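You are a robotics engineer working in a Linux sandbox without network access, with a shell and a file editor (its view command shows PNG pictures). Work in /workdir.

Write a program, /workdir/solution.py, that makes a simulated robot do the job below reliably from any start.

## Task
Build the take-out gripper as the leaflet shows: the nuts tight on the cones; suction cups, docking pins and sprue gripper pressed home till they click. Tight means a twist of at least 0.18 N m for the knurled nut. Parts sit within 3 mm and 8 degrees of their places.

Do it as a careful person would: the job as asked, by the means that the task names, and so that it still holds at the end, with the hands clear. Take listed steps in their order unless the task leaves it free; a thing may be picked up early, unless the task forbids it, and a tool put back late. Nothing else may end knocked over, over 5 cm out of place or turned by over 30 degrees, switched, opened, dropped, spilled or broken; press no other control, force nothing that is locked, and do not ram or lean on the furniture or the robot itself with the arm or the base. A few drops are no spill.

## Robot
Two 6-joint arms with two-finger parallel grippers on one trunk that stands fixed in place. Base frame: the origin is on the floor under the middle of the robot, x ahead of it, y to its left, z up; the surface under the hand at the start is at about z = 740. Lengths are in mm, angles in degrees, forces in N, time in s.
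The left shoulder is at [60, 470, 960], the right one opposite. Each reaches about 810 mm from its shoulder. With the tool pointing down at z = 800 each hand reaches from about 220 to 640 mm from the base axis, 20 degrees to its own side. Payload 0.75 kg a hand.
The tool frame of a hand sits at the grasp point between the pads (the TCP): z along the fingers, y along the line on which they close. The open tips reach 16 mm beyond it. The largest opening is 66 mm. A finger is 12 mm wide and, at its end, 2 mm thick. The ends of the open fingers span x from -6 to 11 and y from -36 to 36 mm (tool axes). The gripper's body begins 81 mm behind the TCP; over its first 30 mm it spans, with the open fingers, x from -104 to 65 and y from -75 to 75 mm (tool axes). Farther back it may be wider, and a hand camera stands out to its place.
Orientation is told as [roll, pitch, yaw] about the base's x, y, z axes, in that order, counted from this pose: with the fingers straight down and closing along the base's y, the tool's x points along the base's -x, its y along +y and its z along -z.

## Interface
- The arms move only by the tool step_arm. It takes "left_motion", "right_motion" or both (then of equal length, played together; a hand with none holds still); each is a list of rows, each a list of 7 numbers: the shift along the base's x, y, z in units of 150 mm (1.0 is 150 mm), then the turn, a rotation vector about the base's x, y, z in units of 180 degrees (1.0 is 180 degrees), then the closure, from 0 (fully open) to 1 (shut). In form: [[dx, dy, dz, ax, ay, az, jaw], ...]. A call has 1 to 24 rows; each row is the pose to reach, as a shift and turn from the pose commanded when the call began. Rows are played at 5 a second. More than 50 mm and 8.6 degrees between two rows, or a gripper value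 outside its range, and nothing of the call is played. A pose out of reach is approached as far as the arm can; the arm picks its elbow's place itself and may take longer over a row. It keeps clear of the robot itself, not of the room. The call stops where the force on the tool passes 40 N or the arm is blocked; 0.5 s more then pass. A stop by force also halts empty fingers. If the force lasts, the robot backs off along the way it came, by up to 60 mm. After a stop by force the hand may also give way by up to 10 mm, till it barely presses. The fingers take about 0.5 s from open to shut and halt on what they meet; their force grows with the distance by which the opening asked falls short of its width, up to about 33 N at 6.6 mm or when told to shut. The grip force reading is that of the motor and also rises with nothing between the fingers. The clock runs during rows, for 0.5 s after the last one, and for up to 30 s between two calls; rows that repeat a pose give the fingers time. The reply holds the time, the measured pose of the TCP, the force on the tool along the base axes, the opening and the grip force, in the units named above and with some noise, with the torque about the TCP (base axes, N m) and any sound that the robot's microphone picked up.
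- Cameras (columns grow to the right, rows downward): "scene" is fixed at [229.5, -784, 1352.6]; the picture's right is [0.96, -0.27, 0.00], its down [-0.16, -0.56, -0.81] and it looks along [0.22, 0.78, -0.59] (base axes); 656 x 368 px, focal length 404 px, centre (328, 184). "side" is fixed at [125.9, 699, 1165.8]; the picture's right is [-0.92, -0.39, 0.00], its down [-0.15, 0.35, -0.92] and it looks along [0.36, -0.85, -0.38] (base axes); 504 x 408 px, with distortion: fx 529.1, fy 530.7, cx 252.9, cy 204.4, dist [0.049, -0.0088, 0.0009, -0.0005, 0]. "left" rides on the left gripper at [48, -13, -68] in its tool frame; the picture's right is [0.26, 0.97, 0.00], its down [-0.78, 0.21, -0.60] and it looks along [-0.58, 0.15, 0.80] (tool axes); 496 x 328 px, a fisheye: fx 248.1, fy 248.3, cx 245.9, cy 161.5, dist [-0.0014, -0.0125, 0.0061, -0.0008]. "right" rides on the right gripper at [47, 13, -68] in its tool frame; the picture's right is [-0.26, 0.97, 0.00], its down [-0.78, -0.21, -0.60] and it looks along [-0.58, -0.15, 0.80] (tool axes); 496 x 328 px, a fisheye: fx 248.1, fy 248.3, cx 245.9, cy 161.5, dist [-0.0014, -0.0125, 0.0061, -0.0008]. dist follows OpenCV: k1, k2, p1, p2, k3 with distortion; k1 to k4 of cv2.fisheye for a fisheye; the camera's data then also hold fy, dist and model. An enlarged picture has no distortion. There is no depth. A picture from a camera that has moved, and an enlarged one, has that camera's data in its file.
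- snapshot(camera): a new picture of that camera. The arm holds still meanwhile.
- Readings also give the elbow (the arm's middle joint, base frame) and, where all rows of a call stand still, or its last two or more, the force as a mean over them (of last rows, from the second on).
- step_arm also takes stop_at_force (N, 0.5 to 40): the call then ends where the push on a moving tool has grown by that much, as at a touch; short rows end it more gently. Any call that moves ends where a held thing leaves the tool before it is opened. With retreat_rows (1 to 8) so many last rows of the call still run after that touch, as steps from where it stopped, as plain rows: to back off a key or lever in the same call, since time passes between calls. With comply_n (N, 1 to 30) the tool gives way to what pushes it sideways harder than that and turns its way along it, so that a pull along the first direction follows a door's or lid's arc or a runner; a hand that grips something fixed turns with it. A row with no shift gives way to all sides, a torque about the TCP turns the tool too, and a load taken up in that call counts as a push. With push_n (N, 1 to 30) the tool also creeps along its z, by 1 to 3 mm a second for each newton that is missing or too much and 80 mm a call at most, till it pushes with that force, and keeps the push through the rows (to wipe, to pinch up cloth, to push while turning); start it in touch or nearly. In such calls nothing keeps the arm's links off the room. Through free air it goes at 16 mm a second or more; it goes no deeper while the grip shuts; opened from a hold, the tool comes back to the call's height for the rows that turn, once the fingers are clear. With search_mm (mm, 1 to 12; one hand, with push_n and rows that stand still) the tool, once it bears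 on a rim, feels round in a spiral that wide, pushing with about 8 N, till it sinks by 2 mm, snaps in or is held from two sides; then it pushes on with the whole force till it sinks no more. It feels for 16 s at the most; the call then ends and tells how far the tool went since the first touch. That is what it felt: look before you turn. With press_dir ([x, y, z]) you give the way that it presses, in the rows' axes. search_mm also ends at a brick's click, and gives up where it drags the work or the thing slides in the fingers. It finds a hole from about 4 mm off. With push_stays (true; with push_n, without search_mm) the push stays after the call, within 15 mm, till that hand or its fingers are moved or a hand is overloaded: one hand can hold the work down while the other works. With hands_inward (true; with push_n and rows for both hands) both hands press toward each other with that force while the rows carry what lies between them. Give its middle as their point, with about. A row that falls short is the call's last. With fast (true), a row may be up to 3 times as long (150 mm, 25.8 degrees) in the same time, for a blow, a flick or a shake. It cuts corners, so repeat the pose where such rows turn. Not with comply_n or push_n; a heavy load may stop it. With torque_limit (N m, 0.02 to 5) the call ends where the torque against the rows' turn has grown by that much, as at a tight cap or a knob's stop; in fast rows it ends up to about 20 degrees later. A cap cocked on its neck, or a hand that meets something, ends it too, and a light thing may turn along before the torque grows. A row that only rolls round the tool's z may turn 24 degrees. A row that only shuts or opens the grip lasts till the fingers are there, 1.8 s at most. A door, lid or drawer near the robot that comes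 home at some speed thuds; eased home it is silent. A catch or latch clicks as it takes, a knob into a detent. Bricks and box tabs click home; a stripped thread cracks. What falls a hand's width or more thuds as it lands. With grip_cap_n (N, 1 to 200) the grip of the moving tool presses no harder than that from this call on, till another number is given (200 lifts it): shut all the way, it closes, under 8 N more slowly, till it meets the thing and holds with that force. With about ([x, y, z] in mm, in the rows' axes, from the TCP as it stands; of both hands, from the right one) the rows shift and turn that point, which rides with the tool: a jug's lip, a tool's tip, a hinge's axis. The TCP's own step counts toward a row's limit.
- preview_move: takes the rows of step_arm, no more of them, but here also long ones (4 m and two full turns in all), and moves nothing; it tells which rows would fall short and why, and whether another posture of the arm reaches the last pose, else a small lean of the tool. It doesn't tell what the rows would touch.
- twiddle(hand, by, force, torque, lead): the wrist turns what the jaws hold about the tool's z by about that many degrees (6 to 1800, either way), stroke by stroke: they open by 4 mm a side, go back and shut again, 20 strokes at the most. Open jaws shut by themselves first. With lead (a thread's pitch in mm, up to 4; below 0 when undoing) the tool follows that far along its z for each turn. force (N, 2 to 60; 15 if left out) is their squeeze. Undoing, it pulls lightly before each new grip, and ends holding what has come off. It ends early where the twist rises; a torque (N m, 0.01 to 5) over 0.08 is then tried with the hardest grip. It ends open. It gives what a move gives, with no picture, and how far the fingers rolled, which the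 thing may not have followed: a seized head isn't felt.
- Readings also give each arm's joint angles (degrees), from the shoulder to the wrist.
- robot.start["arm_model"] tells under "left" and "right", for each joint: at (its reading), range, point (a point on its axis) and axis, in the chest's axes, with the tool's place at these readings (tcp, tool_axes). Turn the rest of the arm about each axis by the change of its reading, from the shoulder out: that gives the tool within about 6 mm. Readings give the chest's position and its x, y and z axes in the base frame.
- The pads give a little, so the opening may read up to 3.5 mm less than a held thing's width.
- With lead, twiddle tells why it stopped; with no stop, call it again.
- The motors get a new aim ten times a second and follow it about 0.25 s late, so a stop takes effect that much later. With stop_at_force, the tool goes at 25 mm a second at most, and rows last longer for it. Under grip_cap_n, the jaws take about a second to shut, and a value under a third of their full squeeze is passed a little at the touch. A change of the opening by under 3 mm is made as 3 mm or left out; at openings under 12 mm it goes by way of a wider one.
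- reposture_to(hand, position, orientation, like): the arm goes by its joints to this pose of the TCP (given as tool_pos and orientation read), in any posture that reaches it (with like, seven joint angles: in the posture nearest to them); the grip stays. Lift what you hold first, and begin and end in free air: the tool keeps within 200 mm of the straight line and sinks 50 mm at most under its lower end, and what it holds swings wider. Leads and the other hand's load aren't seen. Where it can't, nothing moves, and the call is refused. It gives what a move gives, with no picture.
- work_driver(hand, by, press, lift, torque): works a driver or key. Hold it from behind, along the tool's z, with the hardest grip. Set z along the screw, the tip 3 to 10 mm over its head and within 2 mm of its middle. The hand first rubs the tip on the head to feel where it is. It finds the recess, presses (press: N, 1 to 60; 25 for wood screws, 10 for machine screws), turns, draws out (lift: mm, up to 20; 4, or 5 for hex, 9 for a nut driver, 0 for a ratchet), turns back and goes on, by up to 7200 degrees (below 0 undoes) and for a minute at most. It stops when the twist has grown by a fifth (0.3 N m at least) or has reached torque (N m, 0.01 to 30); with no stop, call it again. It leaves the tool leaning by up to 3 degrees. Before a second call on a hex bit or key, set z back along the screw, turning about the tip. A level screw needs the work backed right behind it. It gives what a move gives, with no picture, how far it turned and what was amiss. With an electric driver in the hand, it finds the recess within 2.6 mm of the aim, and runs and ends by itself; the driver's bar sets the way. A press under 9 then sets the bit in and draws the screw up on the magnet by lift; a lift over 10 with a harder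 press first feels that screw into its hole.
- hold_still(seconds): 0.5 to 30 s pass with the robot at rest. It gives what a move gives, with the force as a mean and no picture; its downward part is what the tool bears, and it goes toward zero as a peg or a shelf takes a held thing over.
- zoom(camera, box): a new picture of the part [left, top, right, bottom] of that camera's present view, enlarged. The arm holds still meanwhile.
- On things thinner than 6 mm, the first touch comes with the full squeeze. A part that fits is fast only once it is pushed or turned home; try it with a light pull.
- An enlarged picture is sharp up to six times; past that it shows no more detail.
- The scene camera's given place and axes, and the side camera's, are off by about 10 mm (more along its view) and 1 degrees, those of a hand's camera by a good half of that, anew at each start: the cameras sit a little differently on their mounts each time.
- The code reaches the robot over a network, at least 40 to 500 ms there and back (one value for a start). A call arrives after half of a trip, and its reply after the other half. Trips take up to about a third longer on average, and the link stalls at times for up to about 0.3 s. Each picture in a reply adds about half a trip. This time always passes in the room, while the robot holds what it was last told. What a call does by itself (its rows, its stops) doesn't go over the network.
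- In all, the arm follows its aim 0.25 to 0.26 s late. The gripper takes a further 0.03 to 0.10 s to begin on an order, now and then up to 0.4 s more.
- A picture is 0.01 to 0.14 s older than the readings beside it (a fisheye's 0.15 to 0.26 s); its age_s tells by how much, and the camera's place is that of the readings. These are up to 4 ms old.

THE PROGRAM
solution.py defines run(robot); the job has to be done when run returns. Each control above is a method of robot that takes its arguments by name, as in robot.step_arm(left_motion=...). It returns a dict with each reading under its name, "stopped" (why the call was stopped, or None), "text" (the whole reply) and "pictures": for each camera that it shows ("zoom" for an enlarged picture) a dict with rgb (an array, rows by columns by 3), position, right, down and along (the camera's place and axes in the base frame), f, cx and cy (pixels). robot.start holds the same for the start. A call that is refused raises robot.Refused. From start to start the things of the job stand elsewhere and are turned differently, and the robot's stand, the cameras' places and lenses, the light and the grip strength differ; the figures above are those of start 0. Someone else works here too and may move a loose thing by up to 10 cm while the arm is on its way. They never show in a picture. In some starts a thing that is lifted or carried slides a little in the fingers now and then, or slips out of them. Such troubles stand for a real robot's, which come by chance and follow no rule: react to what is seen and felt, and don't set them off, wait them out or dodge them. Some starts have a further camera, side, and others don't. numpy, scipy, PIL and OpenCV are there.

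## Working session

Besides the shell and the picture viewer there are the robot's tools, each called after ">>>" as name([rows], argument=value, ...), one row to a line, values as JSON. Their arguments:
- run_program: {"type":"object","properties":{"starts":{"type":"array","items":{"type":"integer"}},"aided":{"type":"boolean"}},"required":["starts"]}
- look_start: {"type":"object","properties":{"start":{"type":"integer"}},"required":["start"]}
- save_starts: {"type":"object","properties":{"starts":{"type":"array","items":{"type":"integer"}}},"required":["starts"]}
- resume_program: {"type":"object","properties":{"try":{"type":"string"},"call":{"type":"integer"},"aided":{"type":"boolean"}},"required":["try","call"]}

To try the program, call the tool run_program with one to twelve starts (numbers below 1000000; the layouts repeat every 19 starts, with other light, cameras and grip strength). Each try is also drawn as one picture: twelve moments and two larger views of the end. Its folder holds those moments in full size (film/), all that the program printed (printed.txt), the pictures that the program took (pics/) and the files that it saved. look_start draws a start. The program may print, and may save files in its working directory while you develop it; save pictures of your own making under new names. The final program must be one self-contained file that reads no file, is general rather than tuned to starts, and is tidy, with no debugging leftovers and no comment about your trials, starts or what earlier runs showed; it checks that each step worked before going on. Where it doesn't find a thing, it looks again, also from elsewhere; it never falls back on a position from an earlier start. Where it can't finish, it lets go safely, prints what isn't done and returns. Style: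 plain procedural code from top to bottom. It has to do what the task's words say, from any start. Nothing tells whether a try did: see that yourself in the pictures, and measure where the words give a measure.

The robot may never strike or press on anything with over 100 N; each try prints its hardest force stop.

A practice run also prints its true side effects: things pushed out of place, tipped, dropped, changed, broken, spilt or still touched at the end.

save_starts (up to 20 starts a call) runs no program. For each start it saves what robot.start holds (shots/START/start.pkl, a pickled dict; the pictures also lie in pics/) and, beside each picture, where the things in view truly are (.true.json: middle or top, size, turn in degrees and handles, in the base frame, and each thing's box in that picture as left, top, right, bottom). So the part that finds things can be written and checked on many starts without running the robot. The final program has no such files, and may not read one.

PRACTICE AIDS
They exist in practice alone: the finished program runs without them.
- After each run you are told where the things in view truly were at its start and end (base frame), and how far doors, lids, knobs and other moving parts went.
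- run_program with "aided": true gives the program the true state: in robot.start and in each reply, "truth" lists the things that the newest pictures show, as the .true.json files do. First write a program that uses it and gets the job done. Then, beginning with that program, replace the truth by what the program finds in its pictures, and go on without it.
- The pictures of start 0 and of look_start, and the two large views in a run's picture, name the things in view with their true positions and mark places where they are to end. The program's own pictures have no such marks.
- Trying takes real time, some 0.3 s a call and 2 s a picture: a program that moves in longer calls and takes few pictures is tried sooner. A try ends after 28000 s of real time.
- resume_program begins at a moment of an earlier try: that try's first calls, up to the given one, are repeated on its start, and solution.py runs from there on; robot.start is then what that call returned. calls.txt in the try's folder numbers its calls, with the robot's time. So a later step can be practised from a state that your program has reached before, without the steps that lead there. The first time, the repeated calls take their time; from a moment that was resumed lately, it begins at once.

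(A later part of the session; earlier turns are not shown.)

```bash
cd /workdir && cat src/b.py
```

```text
# ---------------------------------------------------------------- pictures

WIDE = (70.0, 0.0, 420.0, 250.0)

# The base plate, measured from the middle of its top face.
TABLE_Z, PLATE_Z = 740.0, 790.0
PLATE_HALF = np.array([67.5, 120.0])
STUDS = [np.array([x, y, 0.0]) for x in (42.0, -42.0) for y in (43.5, -43.5)]
STUD_HEIGHT, TIP_FOOT, TIP_RADIUS = 56.25, 42.0, 3.45
HOLES, HOLE_RADIUS = [np.array([0.0, y, 0.0]) for y in (-100.0, 0.0, 100.0)], 5.25
PLATE_SPREAD = np.array([100.0, 100.0, 2.0, rad(4)])


def picture_axes(picture):
    U, _, V = np.linalg.svd(np.column_stack([picture["right"], picture["down"], picture["along"]]))
    return U @ V


def ramp(x, low, high):
    return np.clip((x - low) / (high - low), 0, 1).astype(np.float32)


def table_colour(rgb):
    x = rgb[::4, ::4].reshape(-1, 3) + 1.0
    u, v = np.log(x[:, 0] / x[:, 1]), np.log(x[:, 1] / x[:, 2])
    brown = (u > 0.12) & (u < 0.55) & (v > 0.12) & (v < 0.55) & (x[:, 0] > 50)
    return np.median(x[brown], 0) if brown.sum() > 150 else np.array([160.0, 120.0, 88.0])


def make_view(hand, picture):
    """A picture with its camera's pose and, for each material, how much every pixel looks like it."""
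    arm = W.arm[hand]
    R = picture_axes(picture) @ arm.mount_R.T
    q = inverse(hand, picture["position"] - R @ arm.mount_p, R)
    rgb = picture["rgb"].astype(np.float32)
    table = table_colour(rgb)
    soft = cv2.GaussianBlur(rgb, (0, 0), 0.8) + 6
    u = np.log(soft[..., 0] / soft[..., 1]) - np.log(table[0] / table[1])
    v = np.log(soft[..., 1] / soft[..., 2]) - np.log(table[1] / table[2])
    light = soft.mean(2) / table.mean()
    looks = {"plate": ramp(u + v, 0, -0.55) * ramp(light, 0.35, 0.75) * ramp(u + v, -1.15, -0.9),
             "gold": ramp(v, -0.15, 0.45) * ramp(u, 0.35, 0.15) * ramp(u, -0.4, -0.25),
             "white": ramp(u + v, -0.05, -0.4) * ramp(light, 0.4, 0.75) * ramp(u + v, -1.0, -0.75),
             "red": ramp(u, 0.1, 0.6) * ramp(v, 0.35, 0.15),
             "blue": ramp(u, -0.3, -0.75) * ramp(v, -0.35, -0.6),
             "green": ramp(u, -0.3, -0.75) * ramp(v, -0.25, -0.05),
             "table": ramp(np.hypot(u, v), 0.3, 0.18),
             "any": np.full(u.shape, 0.6, np.float32)}
    black = (light < 0.45) & (np.abs(u + 0.22) < 0.25) & (np.abs(v + 0.25) < 0.25)
    fingers = cv2.morphologyEx(black.astype(np.uint8), cv2.MORPH_OPEN, np.ones((13, 13)))
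    p, R = true_camera(hand, q)
    return SimpleNamespace(hand=hand, q=q, p=p, R=R, f=picture["f"], rgb=rgb, looks=looks, u=u, v=v, light=light,
                           centre=np.array([picture["cx"], picture["cy"]]) - 0.5,
                           free=cv2.dilate(fingers, np.ones((7, 7))) == 0)


def look(hand, box=WIDE):
    return make_view(hand, W.robot.zoom(camera=hand, box=[float(x) for x in box])["pictures"]["zoom"])


def look_at(hand, point, radius):
    """An enlarged picture of the space round a point."""
    p, R = true_camera(hand, W.arm[hand].q)
    d, lens = (point - p) @ R, W.arm[hand].lens
    middle = lens.centre + lens.f * np.arctan2(norm(d[:2]), d[2]) * unit(d[:2])
    half = min(lens.f * np.arctan2(radius, norm(d)), 150)
    middle = np.clip(middle, half, lens.size - half)
    return look(hand, (*(middle - half), *(middle + half)))


def project(view, X):
    d = (X - view.p) @ view.R
    return d[..., :2] / np.maximum(d[..., 2:], 1.0) * view.f + view.centre, d[..., 2]


def in_picture(view, uv, depth, border=3):
    height, width = view.light.shape
    return (depth > 20) & (uv > border).all(-1) & (uv < [width - 1 - border, height - 1 - border]).all(-1)


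def sample(image, uv):
    uv = uv.astype(np.float32)
    return cv2.remap(image, uv[..., 0], uv[..., 1], cv2.INTER_LINEAR, borderMode=cv2.BORDER_REPLICATE)


def step_down(F):
    return (F[:, 2:-14] + F[:, 4:-12] + F[:, 6:-10] - F[:, 10:-6] - F[:, 12:-4] - F[:, 14:-2]) / 3


def find_edges(view, uv, normal, material, reach, fringe):
    """How far along its normal the edge of the material lies from each point, and how clear it is.

    A shiny part mirrors its surroundings in a fringe of so many pixels; there any sharp edge counts.
    """
    t = np.arange(-reach - 4 - fringe, reach + 4.01, 0.5)
    points = uv[:, None] + normal[:, None] * t[None, :, None]
    F = np.zeros(points.shape[:2], np.float32)
    for name in set(material):
        F[material == name] = sample(view.looks[name], points[material == name])
    drop, t = step_down(F), t[8:-8]
    if fringe:
        colour = np.log(sample(view.rgb, points) + 12)
        sharp = np.linalg.norm(colour[:, 5:-11] + colour[:, 7:-9] - colour[:, 9:-7] - colour[:, 11:-5], axis=2)
        behind = np.max([np.roll(F, k, 1) for k in range(2 * fringe + 1)], 0)[:, 6:-10]
        drop = 0.4 * np.maximum(drop, 0) + 0.6 * np.tanh(sharp / 0.5) * behind * (1 - 0.6 * F[:, 14:-2])
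        drop, t = drop[:, 2 * fringe:], t[2 * fringe:]
    best = np.argmax(drop * (1 - 0.4 * (t / reach) ** 2), 1)
    near = np.arange(-3, 3.01, 0.5)
    C = sample(view.rgb, uv[:, None] + normal[:, None] * (t[best][:, None] + near)[..., None])
    contrast = unit(C[:, :3].mean(1) - C[:, -3:].mean(1))
    weight = np.maximum(-np.einsum("ntc,nc->nt", np.diff(C, axis=1), contrast), 0) ** 2 + 1e-6
    return t[best] + (weight * (near[1:] - 0.25)).sum(1) / weight.sum(1), drop[np.arange(len(uv)), best]


def measure_edges(view, X, tangent, outward, material, reach, fringe=0):
    """Compare the edges of a model with the picture; the Jacobian is that of a shift of each point."""
    uv, depth = project(view, X)
    seen = in_picture(view, uv, depth)
    seen[seen] = view.free[uv[seen, 1].astype(int), uv[seen, 0].astype(int)]
    if seen.sum() < 8:
        return None
    X, uv, depth = X[seen], uv[seen], depth[seen]
    normal = unit(project(view, X + 0.1 * tangent[seen])[0] - uv)[:, ::-1] * [1, -1]
    normal *= np.sign(((project(view, X + 0.1 * outward[seen])[0] - uv) * normal).sum(1))[:, None]
    offset, strength = find_edges(view, uv, normal, material[seen], reach, fringe)
    J = np.column_stack([normal, -((uv - view.centre) * normal).sum(1) / view.f]) * (view.f / depth)[:, None]
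    return SimpleNamespace(X=X, uv=uv, offset=offset, strength=strength, J=J @ view.R.T)


def robust_step(edges, J, reach, prior, so_far):
    """One step of a fit to edges, of which some may be false."""
    step, spread = np.zeros(J.shape[1]), max(0.6, reach / 4)
    for k in range(8):
        miss = (edges.offset - J @ step) / (spread * (3 if k < 2 else 1))
        weight = ramp(edges.strength, 0.08, 0.28) / (1 + miss ** 2) ** 2 / spread ** 2
        edges.information = J.T @ (J * weight[:, None])
        step = np.linalg.solve(edges.information + prior, J.T @ (weight * edges.offset) - prior @ so_far)
    edges.good = (np.abs(edges.offset - J @ step) < 1.2) & (edges.strength > 0.15)
    return step


def circle(centre, radius, n, R=np.eye(3)):
    a = np.arange(n) * 2 * np.pi / n
    outward = np.outer(np.cos(a), R[:, 0]) + np.outer(np.sin(a), R[:, 1])
    return centre + radius * outward, np.cross(R[:, 2], outward), outward


def frustum_outline(eye, foot, R, z0, r0, z1, r1, n=24):
    """Points, tangents and outward directions along the outline of a frustum."""
    axis, slope, pieces = R[:, 2], (r0 - r1) / (z1 - z0), []
    for z, r, sign in ((z0, r0, -1), (z1, r1, 1)):
        X, tangent, outward = circle(foot + z * axis, r, n, R)
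        face_seen = (eye - X) @ axis * sign > 0
        rim = face_seen != (((eye - X) * (outward + slope * axis)).sum(1) > 0)
        pieces.append((X[rim], tangent[rim], np.where(face_seen[rim, None], outward[rim], sign * axis)))
    e = (eye - foot - z0 * axis) @ R
    cosine = (r0 - slope * e[2]) / max(np.hypot(e[0], e[1]), 1e-6)
    if abs(cosine) < 0.97:
        m = max(1, int((z1 - z0) / 1.5))
        for sign in (1, -1):
            a = np.arctan2(e[1], e[0]) + sign * np.arccos(cosine)
            outward = R @ [np.cos(a), np.sin(a), 0]
            low, high = foot + z0 * axis + r0 * outward, foot + z1 * axis + r1 * outward
            pieces.append((low + np.outer((np.arange(m) + 0.5) / m, high - low),
                           np.tile(unit(high - low), (m, 1)), np.tile(outward, (m, 1))))
    return [np.vstack(x) for x in zip(*pieces)]


# ---------------------------------------------------------------- the plate, and the arms' errors

def on_plate(point):
    return W.plate[:3] + about_z(W.plate[3]) @ point


def plate_edges(eye):
    """The plate's rim, its holes and the brass tips of its studs."""
    R, pieces = about_z(W.plate[3]), []
    corners = [on_plate(np.r_[PLATE_HALF * s, 0]) for s in ((1, 1), (-1, 1), (-1, -1), (1, -1))]
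    for a, b in zip(corners, corners[1:] + corners[:1]):
        m, along = int(norm(b - a) / 4), unit(b - a)
        pieces.append((a + np.outer((np.arange(m) + 0.5) / m, b - a), np.tile(along, (m, 1)),
                       np.tile(np.cross(along, UP), (m, 1)), ["plate"] * m))
    for hole in HOLES:
        X, tangent, outward = circle(on_plate(hole), HOLE_RADIUS, 16)
        pieces.append((X, tangent, -outward, ["plate"] * 16))
    for stud in STUDS:
        foot, top = on_plate(stud), STUD_HEIGHT - 2
        X, tangent, outward = frustum_outline(eye, foot, R, TIP_FOOT + 1, TIP_RADIUS, top, TIP_RADIUS)
        keep = np.abs(tangent[:, 2]) > 0.5
        pieces.append((X[keep], tangent[keep], outward[keep], ["gold"] * keep.sum()))
        X, tangent, outward = frustum_outline(eye, foot, R, top, TIP_RADIUS, STUD_HEIGHT, TIP_RADIUS - 1.2, 16)
        keep = ((eye - X) * (X - foot))[:, :2].sum(1) < 0
        pieces.append((X[keep], tangent[keep], outward[keep], ["gold"] * keep.sum()))
    return [np.concatenate(x) for x in zip(*pieces)]


def fit_camera(view, reaches, shift, swing):
    """The view with its camera moved so that the plate falls on its picture."""
    fitted, x = SimpleNamespace(**vars(view)), np.zeros(6)
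    prior = np.diag([shift ** -2] * 3 + [swing ** -2] * 3)
    for reach in reaches:
        edges = measure_edges(fitted, *plate_edges(fitted.p), reach)
        if edges is None:
            return None
        x += robust_step(edges, -np.column_stack([edges.J, np.cross(edges.X - fitted.p, edges.J)]), reach, prior, x)
        fitted.p, fitted.R = view.p + x[:3], turn(x[3:]) @ view.R
    fitted.edges = edges
    return fitted


def search_plate(view, span):
    """Look for the plate's shape in a top view of the picture, then fit the camera to it."""
    def grid(half_x, half_y):
        return np.meshgrid(np.arange(-half_x, half_x + 1, 2.5), np.arange(-half_y, half_y + 1, 2.5), indexing="ij")

    gx, gy = grid(100 + span, 150 + span)
    uv, depth = project(view, W.plate[:3] + np.stack([gx, gy, 0 * gx], -1))
    top = sample((view.looks["plate"] * 2 - 1) * view.free, uv) * in_picture(view, uv, depth)
    tx, ty = grid(100, 150)
    guesses = []
    for yaw in rad([-8, -4, 0, 4, 8]):
        for scale in (0.9, 1.0, 1.1):
            local = np.stack([tx, ty, 0 * tx], -1) @ about_z(yaw + W.plate[3]) / scale
            outside = (np.abs(local[..., :2]) - PLATE_HALF).max(-1)
            shape = np.select([outside < -18, outside < 0, outside < 18], [0.3, 1.0, -1.0]) / scale ** 2
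            score = cv2.matchTemplate(top.astype(np.float32), shape.astype(np.float32), cv2.TM_CCORR)
            i, j = np.unravel_index(score.argmax(), score.shape)
            guesses.append((score[i, j], i * 2.5 - span, j * 2.5 - span, yaw, scale))
    fits = []
    for _, dx, dy, yaw, scale in sorted(guesses, reverse=True)[:4]:
        moved = SimpleNamespace(**vars(view))
        moved.p = W.plate[:3] + about_z(-yaw) @ (view.p - W.plate[:3] - [dx, dy, 0]) / scale
        moved.R = about_z(-yaw) @ view.R
        fits.append(fit_camera(moved, (20, 14, 9, 6, 4, 3, 2), 30.0, rad(6)))
    return max(filter(None, fits), key=lambda fit: fit.edges.good.sum(), default=None)


def fit_models():
    """Fit both arms' error models and the plate's place to all sightings of the plate."""
    n = len(ARM_SPREAD)
    spread = np.r_[ARM_SPREAD, ARM_SPREAD, PLATE_SPREAD]
    for sweep in range(4):
        x = np.r_[W.arm["left"].model, W.arm["right"].model, W.plate]
        H = np.diag(spread ** -2)
        g = H @ (np.r_[np.zeros(2 * n), W.plate[:2], PLATE_Z, 0] - x)
        for seen in W.sightings:
            p, R = true_camera(seen.hand, seen.q)
            _, tool, axes, points = chain(seen.hand, seen.q + joint_errors(seen.hand, seen.q))
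            joints = np.vstack([np.cross(axes, p - points).T, axes.T])
            zero, first = np.zeros((3, 3)), HANDS.index(seen.hand) * n
            J = np.zeros((6, 2 * n + 4))
            J[:, first:first + n] = np.hstack([joints, joints[:, 1:3] * weight_torques(seen.q),
                                               np.block([[tool, zero, np.eye(3)], [zero, tool, zero]])])
            J[:3, -4:-1] = -np.eye(3)
            J[:, -1] = -np.r_[np.cross(UP, p - W.plate[:3]), UP]
            seen.miss = np.r_[on_plate(seen.p) - p, turn_vector(about_z(W.plate[3]) @ seen.R @ R.T)]
            weight = seen.weight / (1 + seen.miss @ seen.weight @ seen.miss / 25) ** (0.5 if sweep else 0)
            H, g = H + J.T @ weight @ J, g + J.T @ weight @ seen.miss
        x += np.linalg.solve(H, g)
        W.arm["left"].model, W.arm["right"].model, W.plate = x[:n], x[n:2 * n], x[2 * n:]
    W.covariance = np.linalg.inv(H)


def sight_plate(view, span=0):
    """Use the plate in a picture to improve the error model; tells whether it was seen."""
    fitted = search_plate(view, span) if span else fit_camera(view, (7, 5, 3, 2), 4.0, rad(1.5))
    if fitted is None or fitted.edges.good.sum() < max(60, 0.4 * len(fitted.edges.good)):
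        return False
    own = np.linalg.inv(fitted.edges.information + 1e-6 * np.eye(6)) * 4
    back = about_z(-W.plate[3])
    W.sightings.append(SimpleNamespace(hand=view.hand, q=view.q, p=back @ (fitted.p - W.plate[:3]), R=back @ fitted.R,
                                       weight=np.linalg.inv(own + np.diag([0.3 ** 2] * 3 + [rad(0.08) ** 2] * 3))))
    fit_models()
    view.p, view.R = true_camera(view.hand, view.q)
    view.fitted = fitted
    return True
```

```bash
cd /workdir && cat src/b2.py src/c.py
```

```text
# ---------------------------------------------------------------- the parts in pictures

# Outlines as (height, radius) from the foot up.
SHAPES = {"cone": [(0, 17), (10, 17), (22, 12)],
          "nut": [(0, 13), (14, 13)],
          "cup": [(0, 9), (13, 9), (13.01, 13), (17.5, 7.5), (26, 14)],
          "sprue": [(12, 11), (58, 11)],
          "pin": [(13, 8), (73, 8), (83, 4)]}
MATERIAL = {"cone": "white", "nut": "red", "cup": "blue", "sprue": "green", "pin": "gold"}
CONE_BORE = 5.3
LEVEL = np.eye(3)
FIXED = 1e-4
RACK_FLOOR = 745.0


def middle_of(kind):
    return np.array([0, 0, (SHAPES[kind][0][0] + SHAPES[kind][-1][0]) / 2])


def part_outline(kind, eye, foot, R):
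    shape = SHAPES[kind]
    pieces = [frustum_outline(eye, foot, R, *a, *b, 48) for a, b in zip(shape, shape[1:]) if b[0] - a[0] > 0.1]
    X, tangent, outward = [np.vstack(x) for x in zip(*pieces)]
    beside = (X + 0.4 * outward - foot) @ R
    ray = beside[:, None] + unit((X - eye) @ R)[:, None] * np.arange(-40, 40.1, 0.7)[None, :, None]
    radius = np.interp(ray[..., 2], *zip(*shape), left=0, right=0)
    clear = (np.hypot(ray[..., 0], ray[..., 1]) >= radius).all(1)
    return X[clear], tangent[clear], outward[clear], np.array([MATERIAL[kind]] * clear.sum())


def fit_part(view, kind, foot, R, frame, spread, reach):
    """Fit a part's pose to its outline; spread tells how far it may shift and turn along the frame's axes."""
    x, prior = np.zeros(6), np.diag(np.asarray(spread, float) ** -2)
    middle = middle_of(kind)
    fit = SimpleNamespace(kind=kind, foot=foot, R=R)
    scale = view.f / norm(foot + R @ middle - view.p)
    for reach in np.geomspace(max(reach * scale, 4), 2.5, 6):
        outline = part_outline(kind, view.p, fit.foot, fit.R)
        edges = measure_edges(view, *outline, reach, int(3 * scale) + 1)
        if edges is None:
            return None
        lever = edges.X - fit.foot - fit.R @ middle
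        x += robust_step(edges, np.hstack([edges.J @ frame, np.cross(lever, edges.J) @ frame]), reach, prior, x)
        fit.R = turn(frame @ x[3:]) @ R
        fit.foot = foot + R @ middle + frame @ x[:3] - fit.R @ middle
    fit.edges, fit.share, fit.scale = edges, edges.good.sum() / len(outline[0]), scale
    return fit


def paint_hull(view, mask, points):
    uv, depth = project(view, points)
    if depth.min() > 5:
        cv2.fillConvexPoly(mask, cv2.convexHull((uv * 8).round().clip(-1e5, 1e5).astype(np.int32)), 1, shift=3)


def silhouette(view, kind, foot, R):
    mask = np.zeros(view.light.shape, np.uint8)
    rings = [circle(foot + z * R[:, 2], r, 16, R)[0] for z, r in SHAPES[kind]]
    for a, b in zip(rings, rings[1:]):
        paint_hull(view, mask, np.vstack([a, b]))
    return mask


def behind_plate(view):
    """The pixels in which the plate or what stands on it hides the table."""
    mask = np.zeros(view.light.shape, np.uint8)
    for x in np.linspace(-1, 1, 5)[:-1]:
        for y in np.linspace(-1, 1, 7)[:-1]:
            paint_hull(view, mask, np.array([on_plate(np.r_[(PLATE_HALF + 1.5) * (x + dx, y + dy), z])
                                             for dx in (0, 1 / 2) for dy in (0, 1 / 3) for z in (0, -13)]))
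    for stud in STUDS:
        paint_hull(view, mask, np.vstack([circle(on_plate(stud + z * UP), 6.5, 8)[0] for z in (0, STUD_HEIGHT)]))
    for part in W.parts:
        if part.place is not None:
            mask |= cv2.dilate(silhouette(view, part.kind, part.foot, part.R), np.ones((7, 7)))
    return mask > 0


def likeness(view, kind, foot, R):
    """The share of a part that could be seen, how much of that has its colour, and the same for a rim round it."""
    mask = silhouette(view, kind, foot, R)
    width = 2 * int(2.5 * view.f / norm(foot - view.p)) + 5
    rim = (cv2.dilate(mask, np.ones((width, width))) > cv2.dilate(mask, np.ones((3, 3)))) & view.free
    inside = (mask > 0) & view.free
    uv, depth = project(view, part_points(kind, foot, R))
    if inside.sum() < 15 or rim.sum() < 15:
        return SimpleNamespace(seen=0.0, inside=0.0, rim=0.0, table=0.0)
    colour = view.looks[MATERIAL[kind]]
    return SimpleNamespace(seen=inside.sum() / mask.sum() * in_picture(view, uv, depth).mean(),
                           inside=colour[inside].mean(), rim=colour[rim].mean(), table=view.looks["table"][rim].mean())


def table_view(view, kind):
    """The view without the pixels in which a part of this kind on the table can't be made out."""
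    if kind == "sprue":
        return view
    if not hasattr(view, "hidden"):
        view.hidden = behind_plate(view)
    return SimpleNamespace(**dict(vars(view), free=view.free & ~view.hidden))


def blobs(view, kind, floor):
    """Where a part's middle would be, at its height over the floor, for each patch of its colour."""
    mask = ((view.looks[MATERIAL[kind]] > 0.5) & view.free).astype(np.uint8)
    count, _, stats, centres = cv2.connectedComponentsWithStats(cv2.morphologyEx(mask, cv2.MORPH_OPEN, np.ones((3, 3))))
    for area, centre in zip(stats[1:, cv2.CC_STAT_AREA], centres[1:]):
        ray = view.R @ np.r_[(centre - view.centre) / view.f, 1.0]
        if ray[2] < -0.4 * norm(ray):
            depth = (floor + middle_of(kind)[2] - view.p[2]) / ray[2]
            point = view.p + depth * ray
            if 100 < area * (depth / view.f) ** 2 / norm(ray) < 2600 and 180 < point[0] < 800 and abs(point[1]) < 620:
                yield point


def standing_part(view, kind, foot, reach):
    """The fit of a part that stands upright near this point of the table or the rack, if there is one."""
    view = table_view(view, kind)
    fit = fit_part(view, kind, foot, LEVEL, LEVEL, [reach, reach, 0.3, FIXED, FIXED, FIXED], reach)
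    if fit is None:
        return None
    fit.like = likeness(view, kind, fit.foot, LEVEL)
    return fit
# ---------------------------------------------------------------- room for the hand

# Radius and height of the cylinder that encloses each kind of part.
BULK = {"cone": (17.0, 22.0), "nut": (13.3, 14.0), "cup": (14.0, 26.0), "sprue": (11.0, 81.0), "pin": (8.0, 83.0)}
RACK_OFFSET, RACK_HALF = np.array([-135.0, -140.0, -40.0]), np.array([22.0, 82.0, 10.0])
LEAFLET_HALF_WIDTH, LEAFLET_DEPTH, LEAFLET_HEIGHT, LEAFLET_LEAN = 210.0, 193.0, 265.0, rad(27)
DECK_CENTRE, DECK_HALF = np.array([-30.0, 0.0, 670.0]), np.array([200.0, 620.0, 200.0])
FINGERTIP = np.array([2.6, 0.0, 16.0])


def box_points(low, high, pitch):
    axes = [np.linspace(a, b, int((b - a) / pitch) + 2) for a, b in zip(low, high)]
    points = np.stack(np.meshgrid(*axes), -1).reshape(-1, 3)
    return points[((points == low) | (points == high)).any(1)]


def finger_points():
    """Points on one finger, with y counted outward from its pad."""
    points = []
    for s in (0, 3, 7, 12, 17, 23, 30, 37, 45, 53, 61, 69, 78, 88):
        half = 5.5 + 0.326 * min(s, 69)
        for y in (0.08 * s, min(2 + 0.44 * s, 27)):
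            points += [FINGERTIP + (x, y, -s) for x in np.linspace(-half, half, int(half / 4.5) + 2)]
    return np.array(points)


FINGER = finger_points()
HAND_BODY = np.vstack([box_points((-20, -77, -112), (20, 77, -81), 16),
                       box_points((-40, -35, -200), (40, 35, -112), 25),
                       [(x, y, z) for y in (-22, -11, 0, 11, 22) for x, z in
                        ((61, -71), (71, -81), (49, -78), (35, -83), (65, -110), (-102, -94), (-83, -104),
                         (-64, -112), (-111, -117), (-45, -112), (-100, -140))]])


def hand_points(opening):
    finger = FINGER + [0, opening / 2, 0]
    return np.vstack([finger, finger * [1, -1, 1], HAND_BODY])


def part_points(kind, foot, R):
    radius, height = BULK[kind]
    return np.vstack([circle(foot + z * R[:, 2], radius, 10, R)[0] for z in (0, height / 2, height)])


def box_distance(points, centre, R, half):
    d = np.abs((points - centre) @ R) - half
    return np.linalg.norm(np.maximum(d, 0), axis=-1) + np.minimum(d.max(-1), 0)


def leaflet_distance(points):
    x, y, z = np.moveaxis((points - [*W.leaflet[:2], TABLE_Z]) @ about_z(W.leaflet[2]), -1, 0)
    in_front = z * np.sin(LEAFLET_LEAN) - x * np.cos(LEAFLET_LEAN)
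    return np.max([in_front, np.abs(y) - LEAFLET_HALF_WIDTH, x - LEAFLET_DEPTH, z - LEAFLET_HEIGHT], 0) - 3


def posts(skip=()):
    """Upright cylinders on the table and the plate: x, y, radius, top."""
    found = [(*on_plate(stud)[:2], 5.0, W.plate[2] + STUD_HEIGHT) for stud in STUDS]
    found += [(*shoulder[:2], 85.0, 1020.0) for shoulder in SHOULDER.values()]
    for part in W.parts:
        if not any(part is other for other in skip):
            radius, height = BULK[part.kind]
            if part.kind == "cone":
                found += [(*part.foot[:2], 17.0, part.foot[2] + 13), (*part.foot[:2], 14.0, part.foot[2] + height)]
            else:
                found.append((*part.foot[:2], radius, part.foot[2] + height))
    return np.array(found)


def clearance(points, skip=(), table=0.0):
    """The least distance from each set of points to anything on the table; table is added to the table's own."""
    level = about_z(W.plate[3])
    d = points[..., 2] - TABLE_Z + table
    d = np.minimum(d, box_distance(points, on_plate(np.array([0, 0, -25.0])), level, np.r_[PLATE_HALF, 25.0]))
    d = np.minimum(d, box_distance(points, on_plate(RACK_OFFSET), level, RACK_HALF))
    d = np.minimum(d, box_distance(points, DECK_CENTRE, np.eye(3), DECK_HALF))
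    d = np.minimum(d, leaflet_distance(points))
    d = d.min(-1)
    low, high = points.reshape(-1, 3).min(0), points.reshape(-1, 3).max(0)
    for x, y, radius, top in posts(skip):
        if low[2] - 30 < top and (np.abs((low + high)[:2] / 2 - (x, y)) < (high - low)[:2] / 2 + radius + 30).all():
            side, above = np.hypot(points[..., 0] - x, points[..., 1] - y) - radius, points[..., 2] - top
            gap = np.hypot(np.maximum(side, 0), np.maximum(above, 0)) + np.minimum(np.maximum(side, above), 0)
            d = np.minimum(d, gap.min(-1))
    return d


def placed(points, poses):
    return np.array([p + points @ R.T for p, R in poses])


def moving_points(hand):
    """The hand as it is now, with what it holds."""
    arm = W.arm[hand]
    points = hand_points(arm.gap)
    if arm.held:
        points = np.vstack([points, part_points(arm.held.kind, arm.held_foot, arm.held_R)])
    return points


def within_reach(hand, p, R, margin=6.0):
    """The position drawn toward the shoulder as far as the arm needs."""
    w = p - HAND_LENGTH * R[:, 2] - SHOULDER[hand]
    room = np.sqrt(max((REACH - margin) ** 2 - w[2] ** 2, 1.0))
    return p - np.r_[unit(w[:2]), 0] * max(0.0, np.hypot(w[0], w[1]) - room)


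def travel(hand, p, R, rest=1):
    """Go from one free pose to another, over whatever stands between."""
    arm = W.arm[hand]
    points, skip, (p0, R0) = moving_points(hand), [arm.held], true_pose(hand)
    goal = joints_for(hand, p, R)
    ends = clearance(placed(points, [(p0, R0), (p, R)]), skip)
    best = None
    for height in (0, 860, 900, 940, 990, 1050):
        stops = [joints_for(hand, within_reach(hand, np.r_[a[:2], height], axes), axes)
                 for a, axes in ((p0, R0), (p, R)) if a[2] < height - 5]
        path = stops + [goal]
        poses = [true_pose(hand, a + (b - a) * t) for a, b in zip([arm.q] + stops, path)
                 for t in np.linspace(0, 1, int(np.abs(b - a).max() / rad(3)) + 2)]
        away = np.array([[norm(x - p0), norm(x - p)] for x, _ in poses])
        wanted = np.minimum((ends - 2 + 0.15 * away).min(1), 22.0)
        spare = (clearance(placed(points, poses), skip) - wanted).min()
        if best is None or spare > best[0]:
            best = spare, path
        if spare >= 0:
            break
    if drive(hand, best[1], rest=rest)["stopped"]:
        raise Trouble(f"the {hand} hand was stopped on its way: {W.reply['stopped']}")


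def park(hand):
    p = np.array([300.0, np.sign(SHOULDER[hand][1]) * 500, 960.0])
    if norm(true_pose(hand)[0] - p) > 40:
        travel(hand, p, attitude(bearing(hand, p), rad(10)), rest=0)


def use(hand):
    """Get the other arm out of the way."""
    park(HANDS[1 - HANDS.index(hand)])


def viewpoint(hand, target, swing, tilt, flip, distance):
    """A tool pose whose camera has the target a little above its fingers."""
    R = attitude(bearing(hand, target) + swing, tilt, flip)
    arm = W.arm[hand]
    sight = R @ arm.mount_R @ unit(np.array([0.0, -0.25, 1.0]))
    return within_reach(hand, target - distance * sight - R @ arm.mount_p, R), R
```

```bash
cd /workdir && cat src/dev.py src/xlib.py src/x3.py build.py lib.py off.py lay.py
```

```text
# ---- development only
import pickle, time, sys
np.set_printoptions(precision=2, suppress=True, linewidth=200)
LOG = []
class Spy:
    def __init__(s, robot):
        s.robot, s.start, s.Refused, s.n, s.truth = robot, robot.start, robot.Refused, 0, robot.start.get('truth')
        s.txt = open('texts.txt', 'w')
    def __getattr__(s, name):
        def call(**kw):
            r = getattr(s.robot, name)(**kw); s.n += 1
            if r.get('truth') is not None: s.truth = r['truth']
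            LOG.append(dict(n=s.n, name=name, kw=kw, r={k: v for k, v in r.items()}, tag=getattr(W, 'tag', ''), cmd={h: W.arm[h].command.copy() for h in HANDS}))
            short = {k: (v if 'motion' not in k else (len(v), np.round(v[-1], 4).tolist())) for k, v in kw.items()}
            lines = [l for l in r['text'].split('\n') if not l.startswith(('left_', 'right_', 'chest', 'time_s', 'left joints', 'right joints'))]
            s.txt.write(f"{s.n} {getattr(W, 'tag', '')} t={r.get('time_s')} {name} {short} stopped={r.get('stopped')} | {' / '.join(lines)[:700]}\n"); s.txt.flush()
            return r
        return call
def state(): return {k: v for k, v in vars(W).items() if k not in ('robot', 'reply')}
def checkpoint(name):
    pickle.dump((W.robot.n, state()), open(f'cp_{name}.pkl', 'wb')); print('checkpoint', name, 'after call', W.robot.n)
def restore(robot, blob):
    import base64, zlib
    n, st = pickle.loads(zlib.decompress(base64.b64decode(blob))); vars(W).update(st); W.robot = robot; robot.n = n
def dump(): pickle.dump((LOG, state()), open('log.pkl', 'wb'))
def say(tag, hand, goal=None):
    W.tag = tag; p, R = true_pose(hand); a = W.arm[hand]
    print(f'{W.robot.n:4d} {tag:14s}', p, 'err', None if goal is None else p - goal, 'F', a.force, 'T', W.reply[hand + '_ft_torque'], 'gap', a.gap, W.reply[hand + '_grip_force'], W.reply['stopped'] or '')
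def outside(cam, X, half):
    p = W.robot.start['pictures'].get(cam) if 'pictures' in W.robot.start else None
    p = p or W.cams.get(cam)
    if p is None: return
    d = np.array(X) - p['position']; z = d @ p['along']
    u, v = p['cx'] + p['f'] * d @ p['right'] / z, p['cy'] + p['f'] * d @ p['down'] / z; w = half * p['f'] / z
    H, Wd = p['shape'] if 'shape' in p else p['rgb'].shape[:2]
    W.robot.zoom(camera=cam, box=[float(x) for x in (max(0, u - w), max(0, v - w), min(Wd, u + w), min(H, v + w))])
def keep_cams(robot):
    W.cams = {k: dict({a: b for a, b in p.items() if a != 'rgb'}, shape=p['rgb'].shape[:2]) for k, p in robot.start['pictures'].items()}
def drawfit(view, edges, k=1, im=None):
    if im is None: im = cv2.resize(view.rgb[..., ::-1].astype(np.uint8), None, fx=k, fy=k, interpolation=cv2.INTER_CUBIC)
    for uv, i in zip(edges.uv, edges.good): cv2.circle(im, tuple(((uv + .5) * k - .5).round().astype(int)), 1, (0, 255, 0) if i else (255, 0, 255), -1)
    return im
from traceback import print_exc
GRIP = {'cone': None, 'nut': None, 'cup': 15., 'sprue': 33., 'pin': 48.}
def x_setup(robot, pl, P):
    begin(robot); keep_cams(robot); W.plate = np.array([pl[0], pl[1], 790, 0.]); W.leaflet = np.array([pl[0] + 160, pl[1], 0.])
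    P = P + [('pin', np.array(pl) + [-135, -80.]), ('pin', np.array(pl) + [-135, -140.])]
    W.parts = [SimpleNamespace(kind=k, foot=np.r_[xy, 747. if k == 'pin' else 740.]) for k, xy in P]
def x_calibrate(h):
    use(h); sg = 1 if h == 'right' else -1
    for i, (sw, tilt, flip, d) in enumerate([(0, 5, 0, 230), (50, 15, 0, 190), (-50, 25, 0, 190), (0, 35, 0, 170), (45, 30, 1, 200)]):
        p, R = viewpoint(h, W.plate[:3], rad(sg * sw), rad(tilt), flip, d)
        while clearance(placed(hand_points(66), [(p, R)]))[0] < 25: p = within_reach(h, p + [0, 0, 10], R)
        if not reachable(h, p, R): print('unreachable view', h, i); continue
        W.tag = 'cal'; travel(h, p, R, rest=2); v = look(h); ok = sight_plate(v, 70 if i < 3 else 0)
        print(h, i, ok, ok and (int(v.fitted.edges.good.sum()), len(v.fitted.edges.good)), W.plate, np.degrees(W.arm[h].model[:6]), W.arm[h].model[8:11], W.arm[h].model[14:], W.sightings[-1].miss[:3])
def near(kind, xy): return min((p for p in W.parts if p.kind == kind), key=lambda p: norm(p.foot[:2] - xy))
def grip_pose(part, heading, tilt, flip):
    R = attitude(heading, tilt, flip); hc = GRIP[part.kind] or 2.5 + 5.5 * np.sin(tilt) + 5 * np.cos(tilt)
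    return part.foot + hc * UP - (11 if part.kind in ('cone', 'nut', 'cup') else 6) * R[:, 2], R
def x_pick(h, part, swing=0, tilt=0, flip=0, cap=None):
    arm = W.arm[h]; heading = bearing(h, part.foot) + rad(swing); r, H = BULK[part.kind]
    p, R = grip_pose(part, heading, rad(tilt), flip); up = max(part.foot[2] + H + 12 + 16 - p[2], 25)
    arm.jaw = 1 - (2 * r + 14) / 66
    W.tag = 'hover'; travel(h, p + up * UP, R, rest=2); say('hover', h, p + up * UP)
    v = look_at(h, part.foot + H / 2 * UP, 50); f = fit_part(v, part.kind, part.foot, np.eye(3), np.eye(3), [10, 10, .3, 1e-4, 1e-4, 1e-4], 9)
    print('   fit', f and (f.foot - part.foot, round(f.share, 2))); part.foot = f.foot
    p, R = grip_pose(part, heading, rad(tilt), flip)
    print('   clear', clearance(placed(hand_points(arm.gap), [(p, R)]), [part], 10))
    glide(h, p + (up - 8) * UP, R); say('over', h, p + (up - 8) * UP)
    glide(h, p + 4 * UP, R, step=8); say('down', h, p + 4 * UP); settle(h, p, R, 1.3, 3); say('settled', h, p)
    set_opening(h, 0, 3, **({'grip_cap_n': cap} if cap else {})); say('shut', h, p)
    p1, R1 = true_pose(h); arm.held = part; arm.held_R = R1.T; arm.held_foot = R1.T @ (part.foot - p1); arm.held_foot[1] = 0; arm.tilt, arm.flip = rad(tilt), flip
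    glide(h, within_reach(h, p1 + 45 * UP, R), R, step=10, rest=2); say('lifted', h); x_inhand(h)
def x_inhand(h, update=True):
    arm = W.arm[h]; p, R = true_pose(h); H = BULK[arm.held.kind][1]
    v = look_at(h, p + R @ (arm.held_foot + arm.held_R[:, 2] * H / 2), H / 2 + 18); p, R = true_pose(h, v.q)
    f = fit_part(v, arm.held.kind, p + R @ arm.held_foot, R @ arm.held_R, R, [2, 1, 2, rad(1), rad(3), rad(1)], 3)
    if f:
        print('   inhand', arm.held_foot, '->', R.T @ (f.foot - p), 'axis', np.degrees(arm.held_R[:2, 2]), '->', np.degrees((R.T @ f.R)[:2, 2]), 'share', round(f.share, 2), f.spread[:3], np.degrees(f.spread[3:]))
        cv2.imwrite(f'fit_{W.robot.n:04d}.png', drawfit(v, f.edges))
        if update: arm.held_foot, arm.held_R = R.T @ (f.foot - p), R.T @ f.R
def put_pose(h, foot, heading):
    arm = W.arm[h]; R = attitude(heading, arm.tilt, arm.flip); R = turn(np.cross(R @ arm.held_R[:, 2], UP)) @ R
    return foot - R @ arm.held_foot, R
def x_over(h, point, height, swing=0):
    heading = bearing(h, on_plate(point)) + rad(swing)
    p, R = put_pose(h, on_plate(point + (height + 22) * UP), heading); W.tag = 'to plate'; travel(h, p, R, rest=2)
    v = look(h); ok = sight_plate(v); print('   plate', ok, ok and int(v.fitted.edges.good.sum()), W.sightings[-1].miss[:3])
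    p, R = put_pose(h, on_plate(point + (height + 4) * UP), heading); glide(h, p, R, step=6); say('above', h, p)
    p, R = put_pose(h, on_plate(point + height * UP), heading); glide(h, p, R, step=2); say('close', h, p); aim(h, p, R, W.arm[h].held_foot); say('aimed', h, p); print('       ', foot_now(h) - point, np.degrees(W.arm[h].friction.T.ravel()))
    return heading
def x_down(h, point, height, heading, **kw):
    p, R = put_pose(h, on_plate(point + height * UP), heading); glide(h, p, R, step=4, free=False, **kw); say(f'down {height}', h, p)
def foot_now(h):
    p, R = true_pose(h); return about_z(-W.plate[3]) @ (p + R @ W.arm[h].held_foot - W.plate[:3])
def x_release(h, lift=50):
    arm = W.arm[h]; p, R = true_pose(h); arm.held.foot = p + R @ arm.held_foot
    set_opening(h, 2 * BULK[arm.held.kind][0] + 12); say('open', h, p); arm.held = None
    p, R = true_pose(h); glide(h, within_reach(h, p + lift * UP, R), R, step=10, rest=2); say('up', h)
def raw(h, rows, **kw):
    r = W.robot.step_arm(**{h + '_motion': [[float(x) for x in row] + [W.arm[h].jaw] for row in rows]}, **kw); note_reply(r); W.arm[h].command = W.arm[h].q.copy(); return r
def shot(point, half=45):
    outside('side' if 'side' in W.cams else 'scene', on_plate(point), half)
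def truth_near(kind, point):
    T = [t for t in (W.robot.truth or []) if kind in t['name']]
    if not T: return None
    t = min(T, key=lambda t: norm(np.array(t['centre'][:2]) - point[:2])); return t['centre'], t['yaw'], t['tilt']
def x_spin(h, centre, angle, dz=0, step=8, **kw):
    p, R = true_pose(h); n = int(abs(angle) / step) + 1; path = []
    for k in range(1, n + 1):
        T = about_z(rad(angle) * k / n); path.append(joints_for(h, centre + T @ (p - centre) + dz * k / n * UP, T @ R))
    return drive(h, path, free=False, **kw)
def heard(): return [l for l in W.reply['text'].split('\n') if not l.startswith(('left', 'right', 'chest', 'time'))]
def x_push(h, p, R, forces):
    for F in forces:
        here = true_pose(h)[0]; goal = np.r_[p[:2], here[2] - 1.5]
        drive(h, [joints_for(h, goal, R)] * 2, rest=2, free=False, push=F); say(f'push {F}', h, p)
        if heard(): print(heard()); return True
def x_top(h, top, heading, tilt, forces, opening=0):
    R = attitude(heading, rad(tilt)); tip = np.array([5.0 if tilt > 8 else 0, 0, 16.]); p = top - R @ tip
    W.arm[h].jaw = 1 - opening / 66
    glide(h, p + 14 * UP, R, step=15); glide(h, p + 6 * UP, R, step=4); glide(h, p + 3 * UP, R, step=2); aim(h, p + 3 * UP, R, tip, .8); say('top', h, p); look_at(h, top, 30)
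    glide(h, p, R, step=2, free=False); say('touch', h, p)
    x_push(h, p, R, forces); here = true_pose(h)[0]
    drive(h, [joints_for(h, here + UP, R)] * 2, free=False); say('unload', h, p); glide(h, p + 25 * UP, R, step=10, rest=1)
def take_over(hand):
    arm = W.arm[hand]
    p, R = forward(hand, arm.q)
    angles = Rotation.from_matrix(R @ np.diag([-1.0, 1.0, -1.0])).as_euler("xyz", degrees=True)
    arm.command = arm.q.copy()
    note_reply(W.robot.reposture_to(hand=hand, position=p.tolist(), orientation=angles.tolist(), like=W.reply[hand + "_joint angles"]))
def go_view(hand, target, swing, tilt, flip, d):
    p, R = viewpoint(hand, target, rad(swing) * -np.sign(SHOULDER[hand][1]), rad(tilt), flip, d)
    for _ in range(15):
        if clearance(placed(hand_points(66), [(p, R)]))[0] > 25 and p[2] > 870: break
        p = within_reach(hand, p + [0, 0, 10], R)
    if not reachable(hand, p, R): print('unreachable view', hand, target, swing, tilt, flip, d); return None
    travel(hand, p, R, rest=2); return look(hand)
def run(robot):
    robot = Spy(robot)
    try:
        begin(robot); keep_cams(robot); W.plate = np.array([455., 0, 790, 0]); W.leaflet = np.array([800., 0, 0])
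        for h in HANDS: take_over(h)
        for h in ('right', 'left'):
            use(h); W.tag = 'find'; v = go_view(h, W.plate[:3], -15, 0, 0, 380); ok = sight_plate(v, 180 if h == 'right' else 70)
            print(h, 'first', ok, ok and (int(v.fitted.edges.good.sum()), len(v.fitted.edges.good)), W.plate)
            if not ok: return
            W.leaflet = np.array([W.plate[0] + 150, W.plate[1], 0.]); W.tag = 'cal'
            for i, (sw, tilt, flip, d) in enumerate([(0, 5, 0, 230), (50, 15, 0, 190), (-50, 25, 0, 190), (0, 35, 0, 170), (45, 30, 1, 200)]):
                v = go_view(h, W.plate[:3], sw, tilt, flip, d)
                if v is None: continue
                ok = sight_plate(v, 60 if i < 3 else 0)
                print(h, i, ok, ok and (int(v.fitted.edges.good.sum()), len(v.fitted.edges.good)), W.plate, np.degrees(W.arm[h].model[:6]), W.arm[h].model[8:11], W.arm[h].model[14:], W.sightings[-1].miss[:3])
            sg = np.sign(SHOULDER[h][1]); W.tag = 'survey'
            for x, y, sw in ((290, 110, 0), (570, 110, 20), (570, 350, 0), (320, 350, 0)):
                go_view(h, np.array([x, sg * y, 750.]), sw, 0, 0, 290)
        checkpoint('cal')
    except Exception: print_exc(file=sys.stdout)
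    finally: dump()
import sys,zlib,base64
parts=[a for a in sys.argv[1:] if not a.endswith('.pkl')]
s=''.join(open(f'/workdir/src/{p}.py').read() for p in parts)
for a in sys.argv[1:]:
    if a.endswith('.pkl'): s+='\nBLOB=%r\n'%base64.b64encode(zlib.compress(open(a,'rb').read()))
open('/workdir/solution.py','w').write(s)
import sys,os;sys.path.insert(0,'/workdir')
for _p in ('a','b','b2','c','d','e','f','dev'):
    _f=f'/workdir/src/{_p}.py'
    if os.path.exists(_f): exec(compile(open(_f).read(),_f,'exec'))
from lay import layout
from mont import mont
exec(open('/workdir/lib.py').read())
import glob,json
def load(run):
    L,st=pickle.load(open(f'/workdir/runs/{run}/log.pkl','rb')); vars(W).update(st); return L
def views(L,tags=None):
    for e in L:
        if e['name']=='zoom' and e['kw']['camera'] in HANDS and (tags is None or e['tag'] in tags):
            v=make_view(e['kw']['camera'],e['r']['pictures']['zoom']); v.n=e['n']; v.tag=e['tag']; yield v
def bgr(v,g=1.): return (255*(v.rgb[...,::-1]/255.)**g).astype(np.uint8).copy()
import json,glob,numpy as np
def layout(s):
    T={}
    for f in glob.glob(f'/workdir/shots/{s%19}/pics/*.true.json'):
        for t in json.load(open(f))['things']:
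            T[(t['name'],tuple(t['centre']))]=t
    pin=max([k[1] for k in T if k[0]=='docking pin'],key=lambda c:c[1])
    pl=np.array(pin[:2])+[135,80]
    N={'docking pin':'pin','knurled nut':'nut','sprue gripper':'sprue','stand-off cone':'cone','suction cup':'cup'}
    return pl,[(N[k[0]],np.array(k[1][:2])) for k in sorted(T) if k[0] in N]
```

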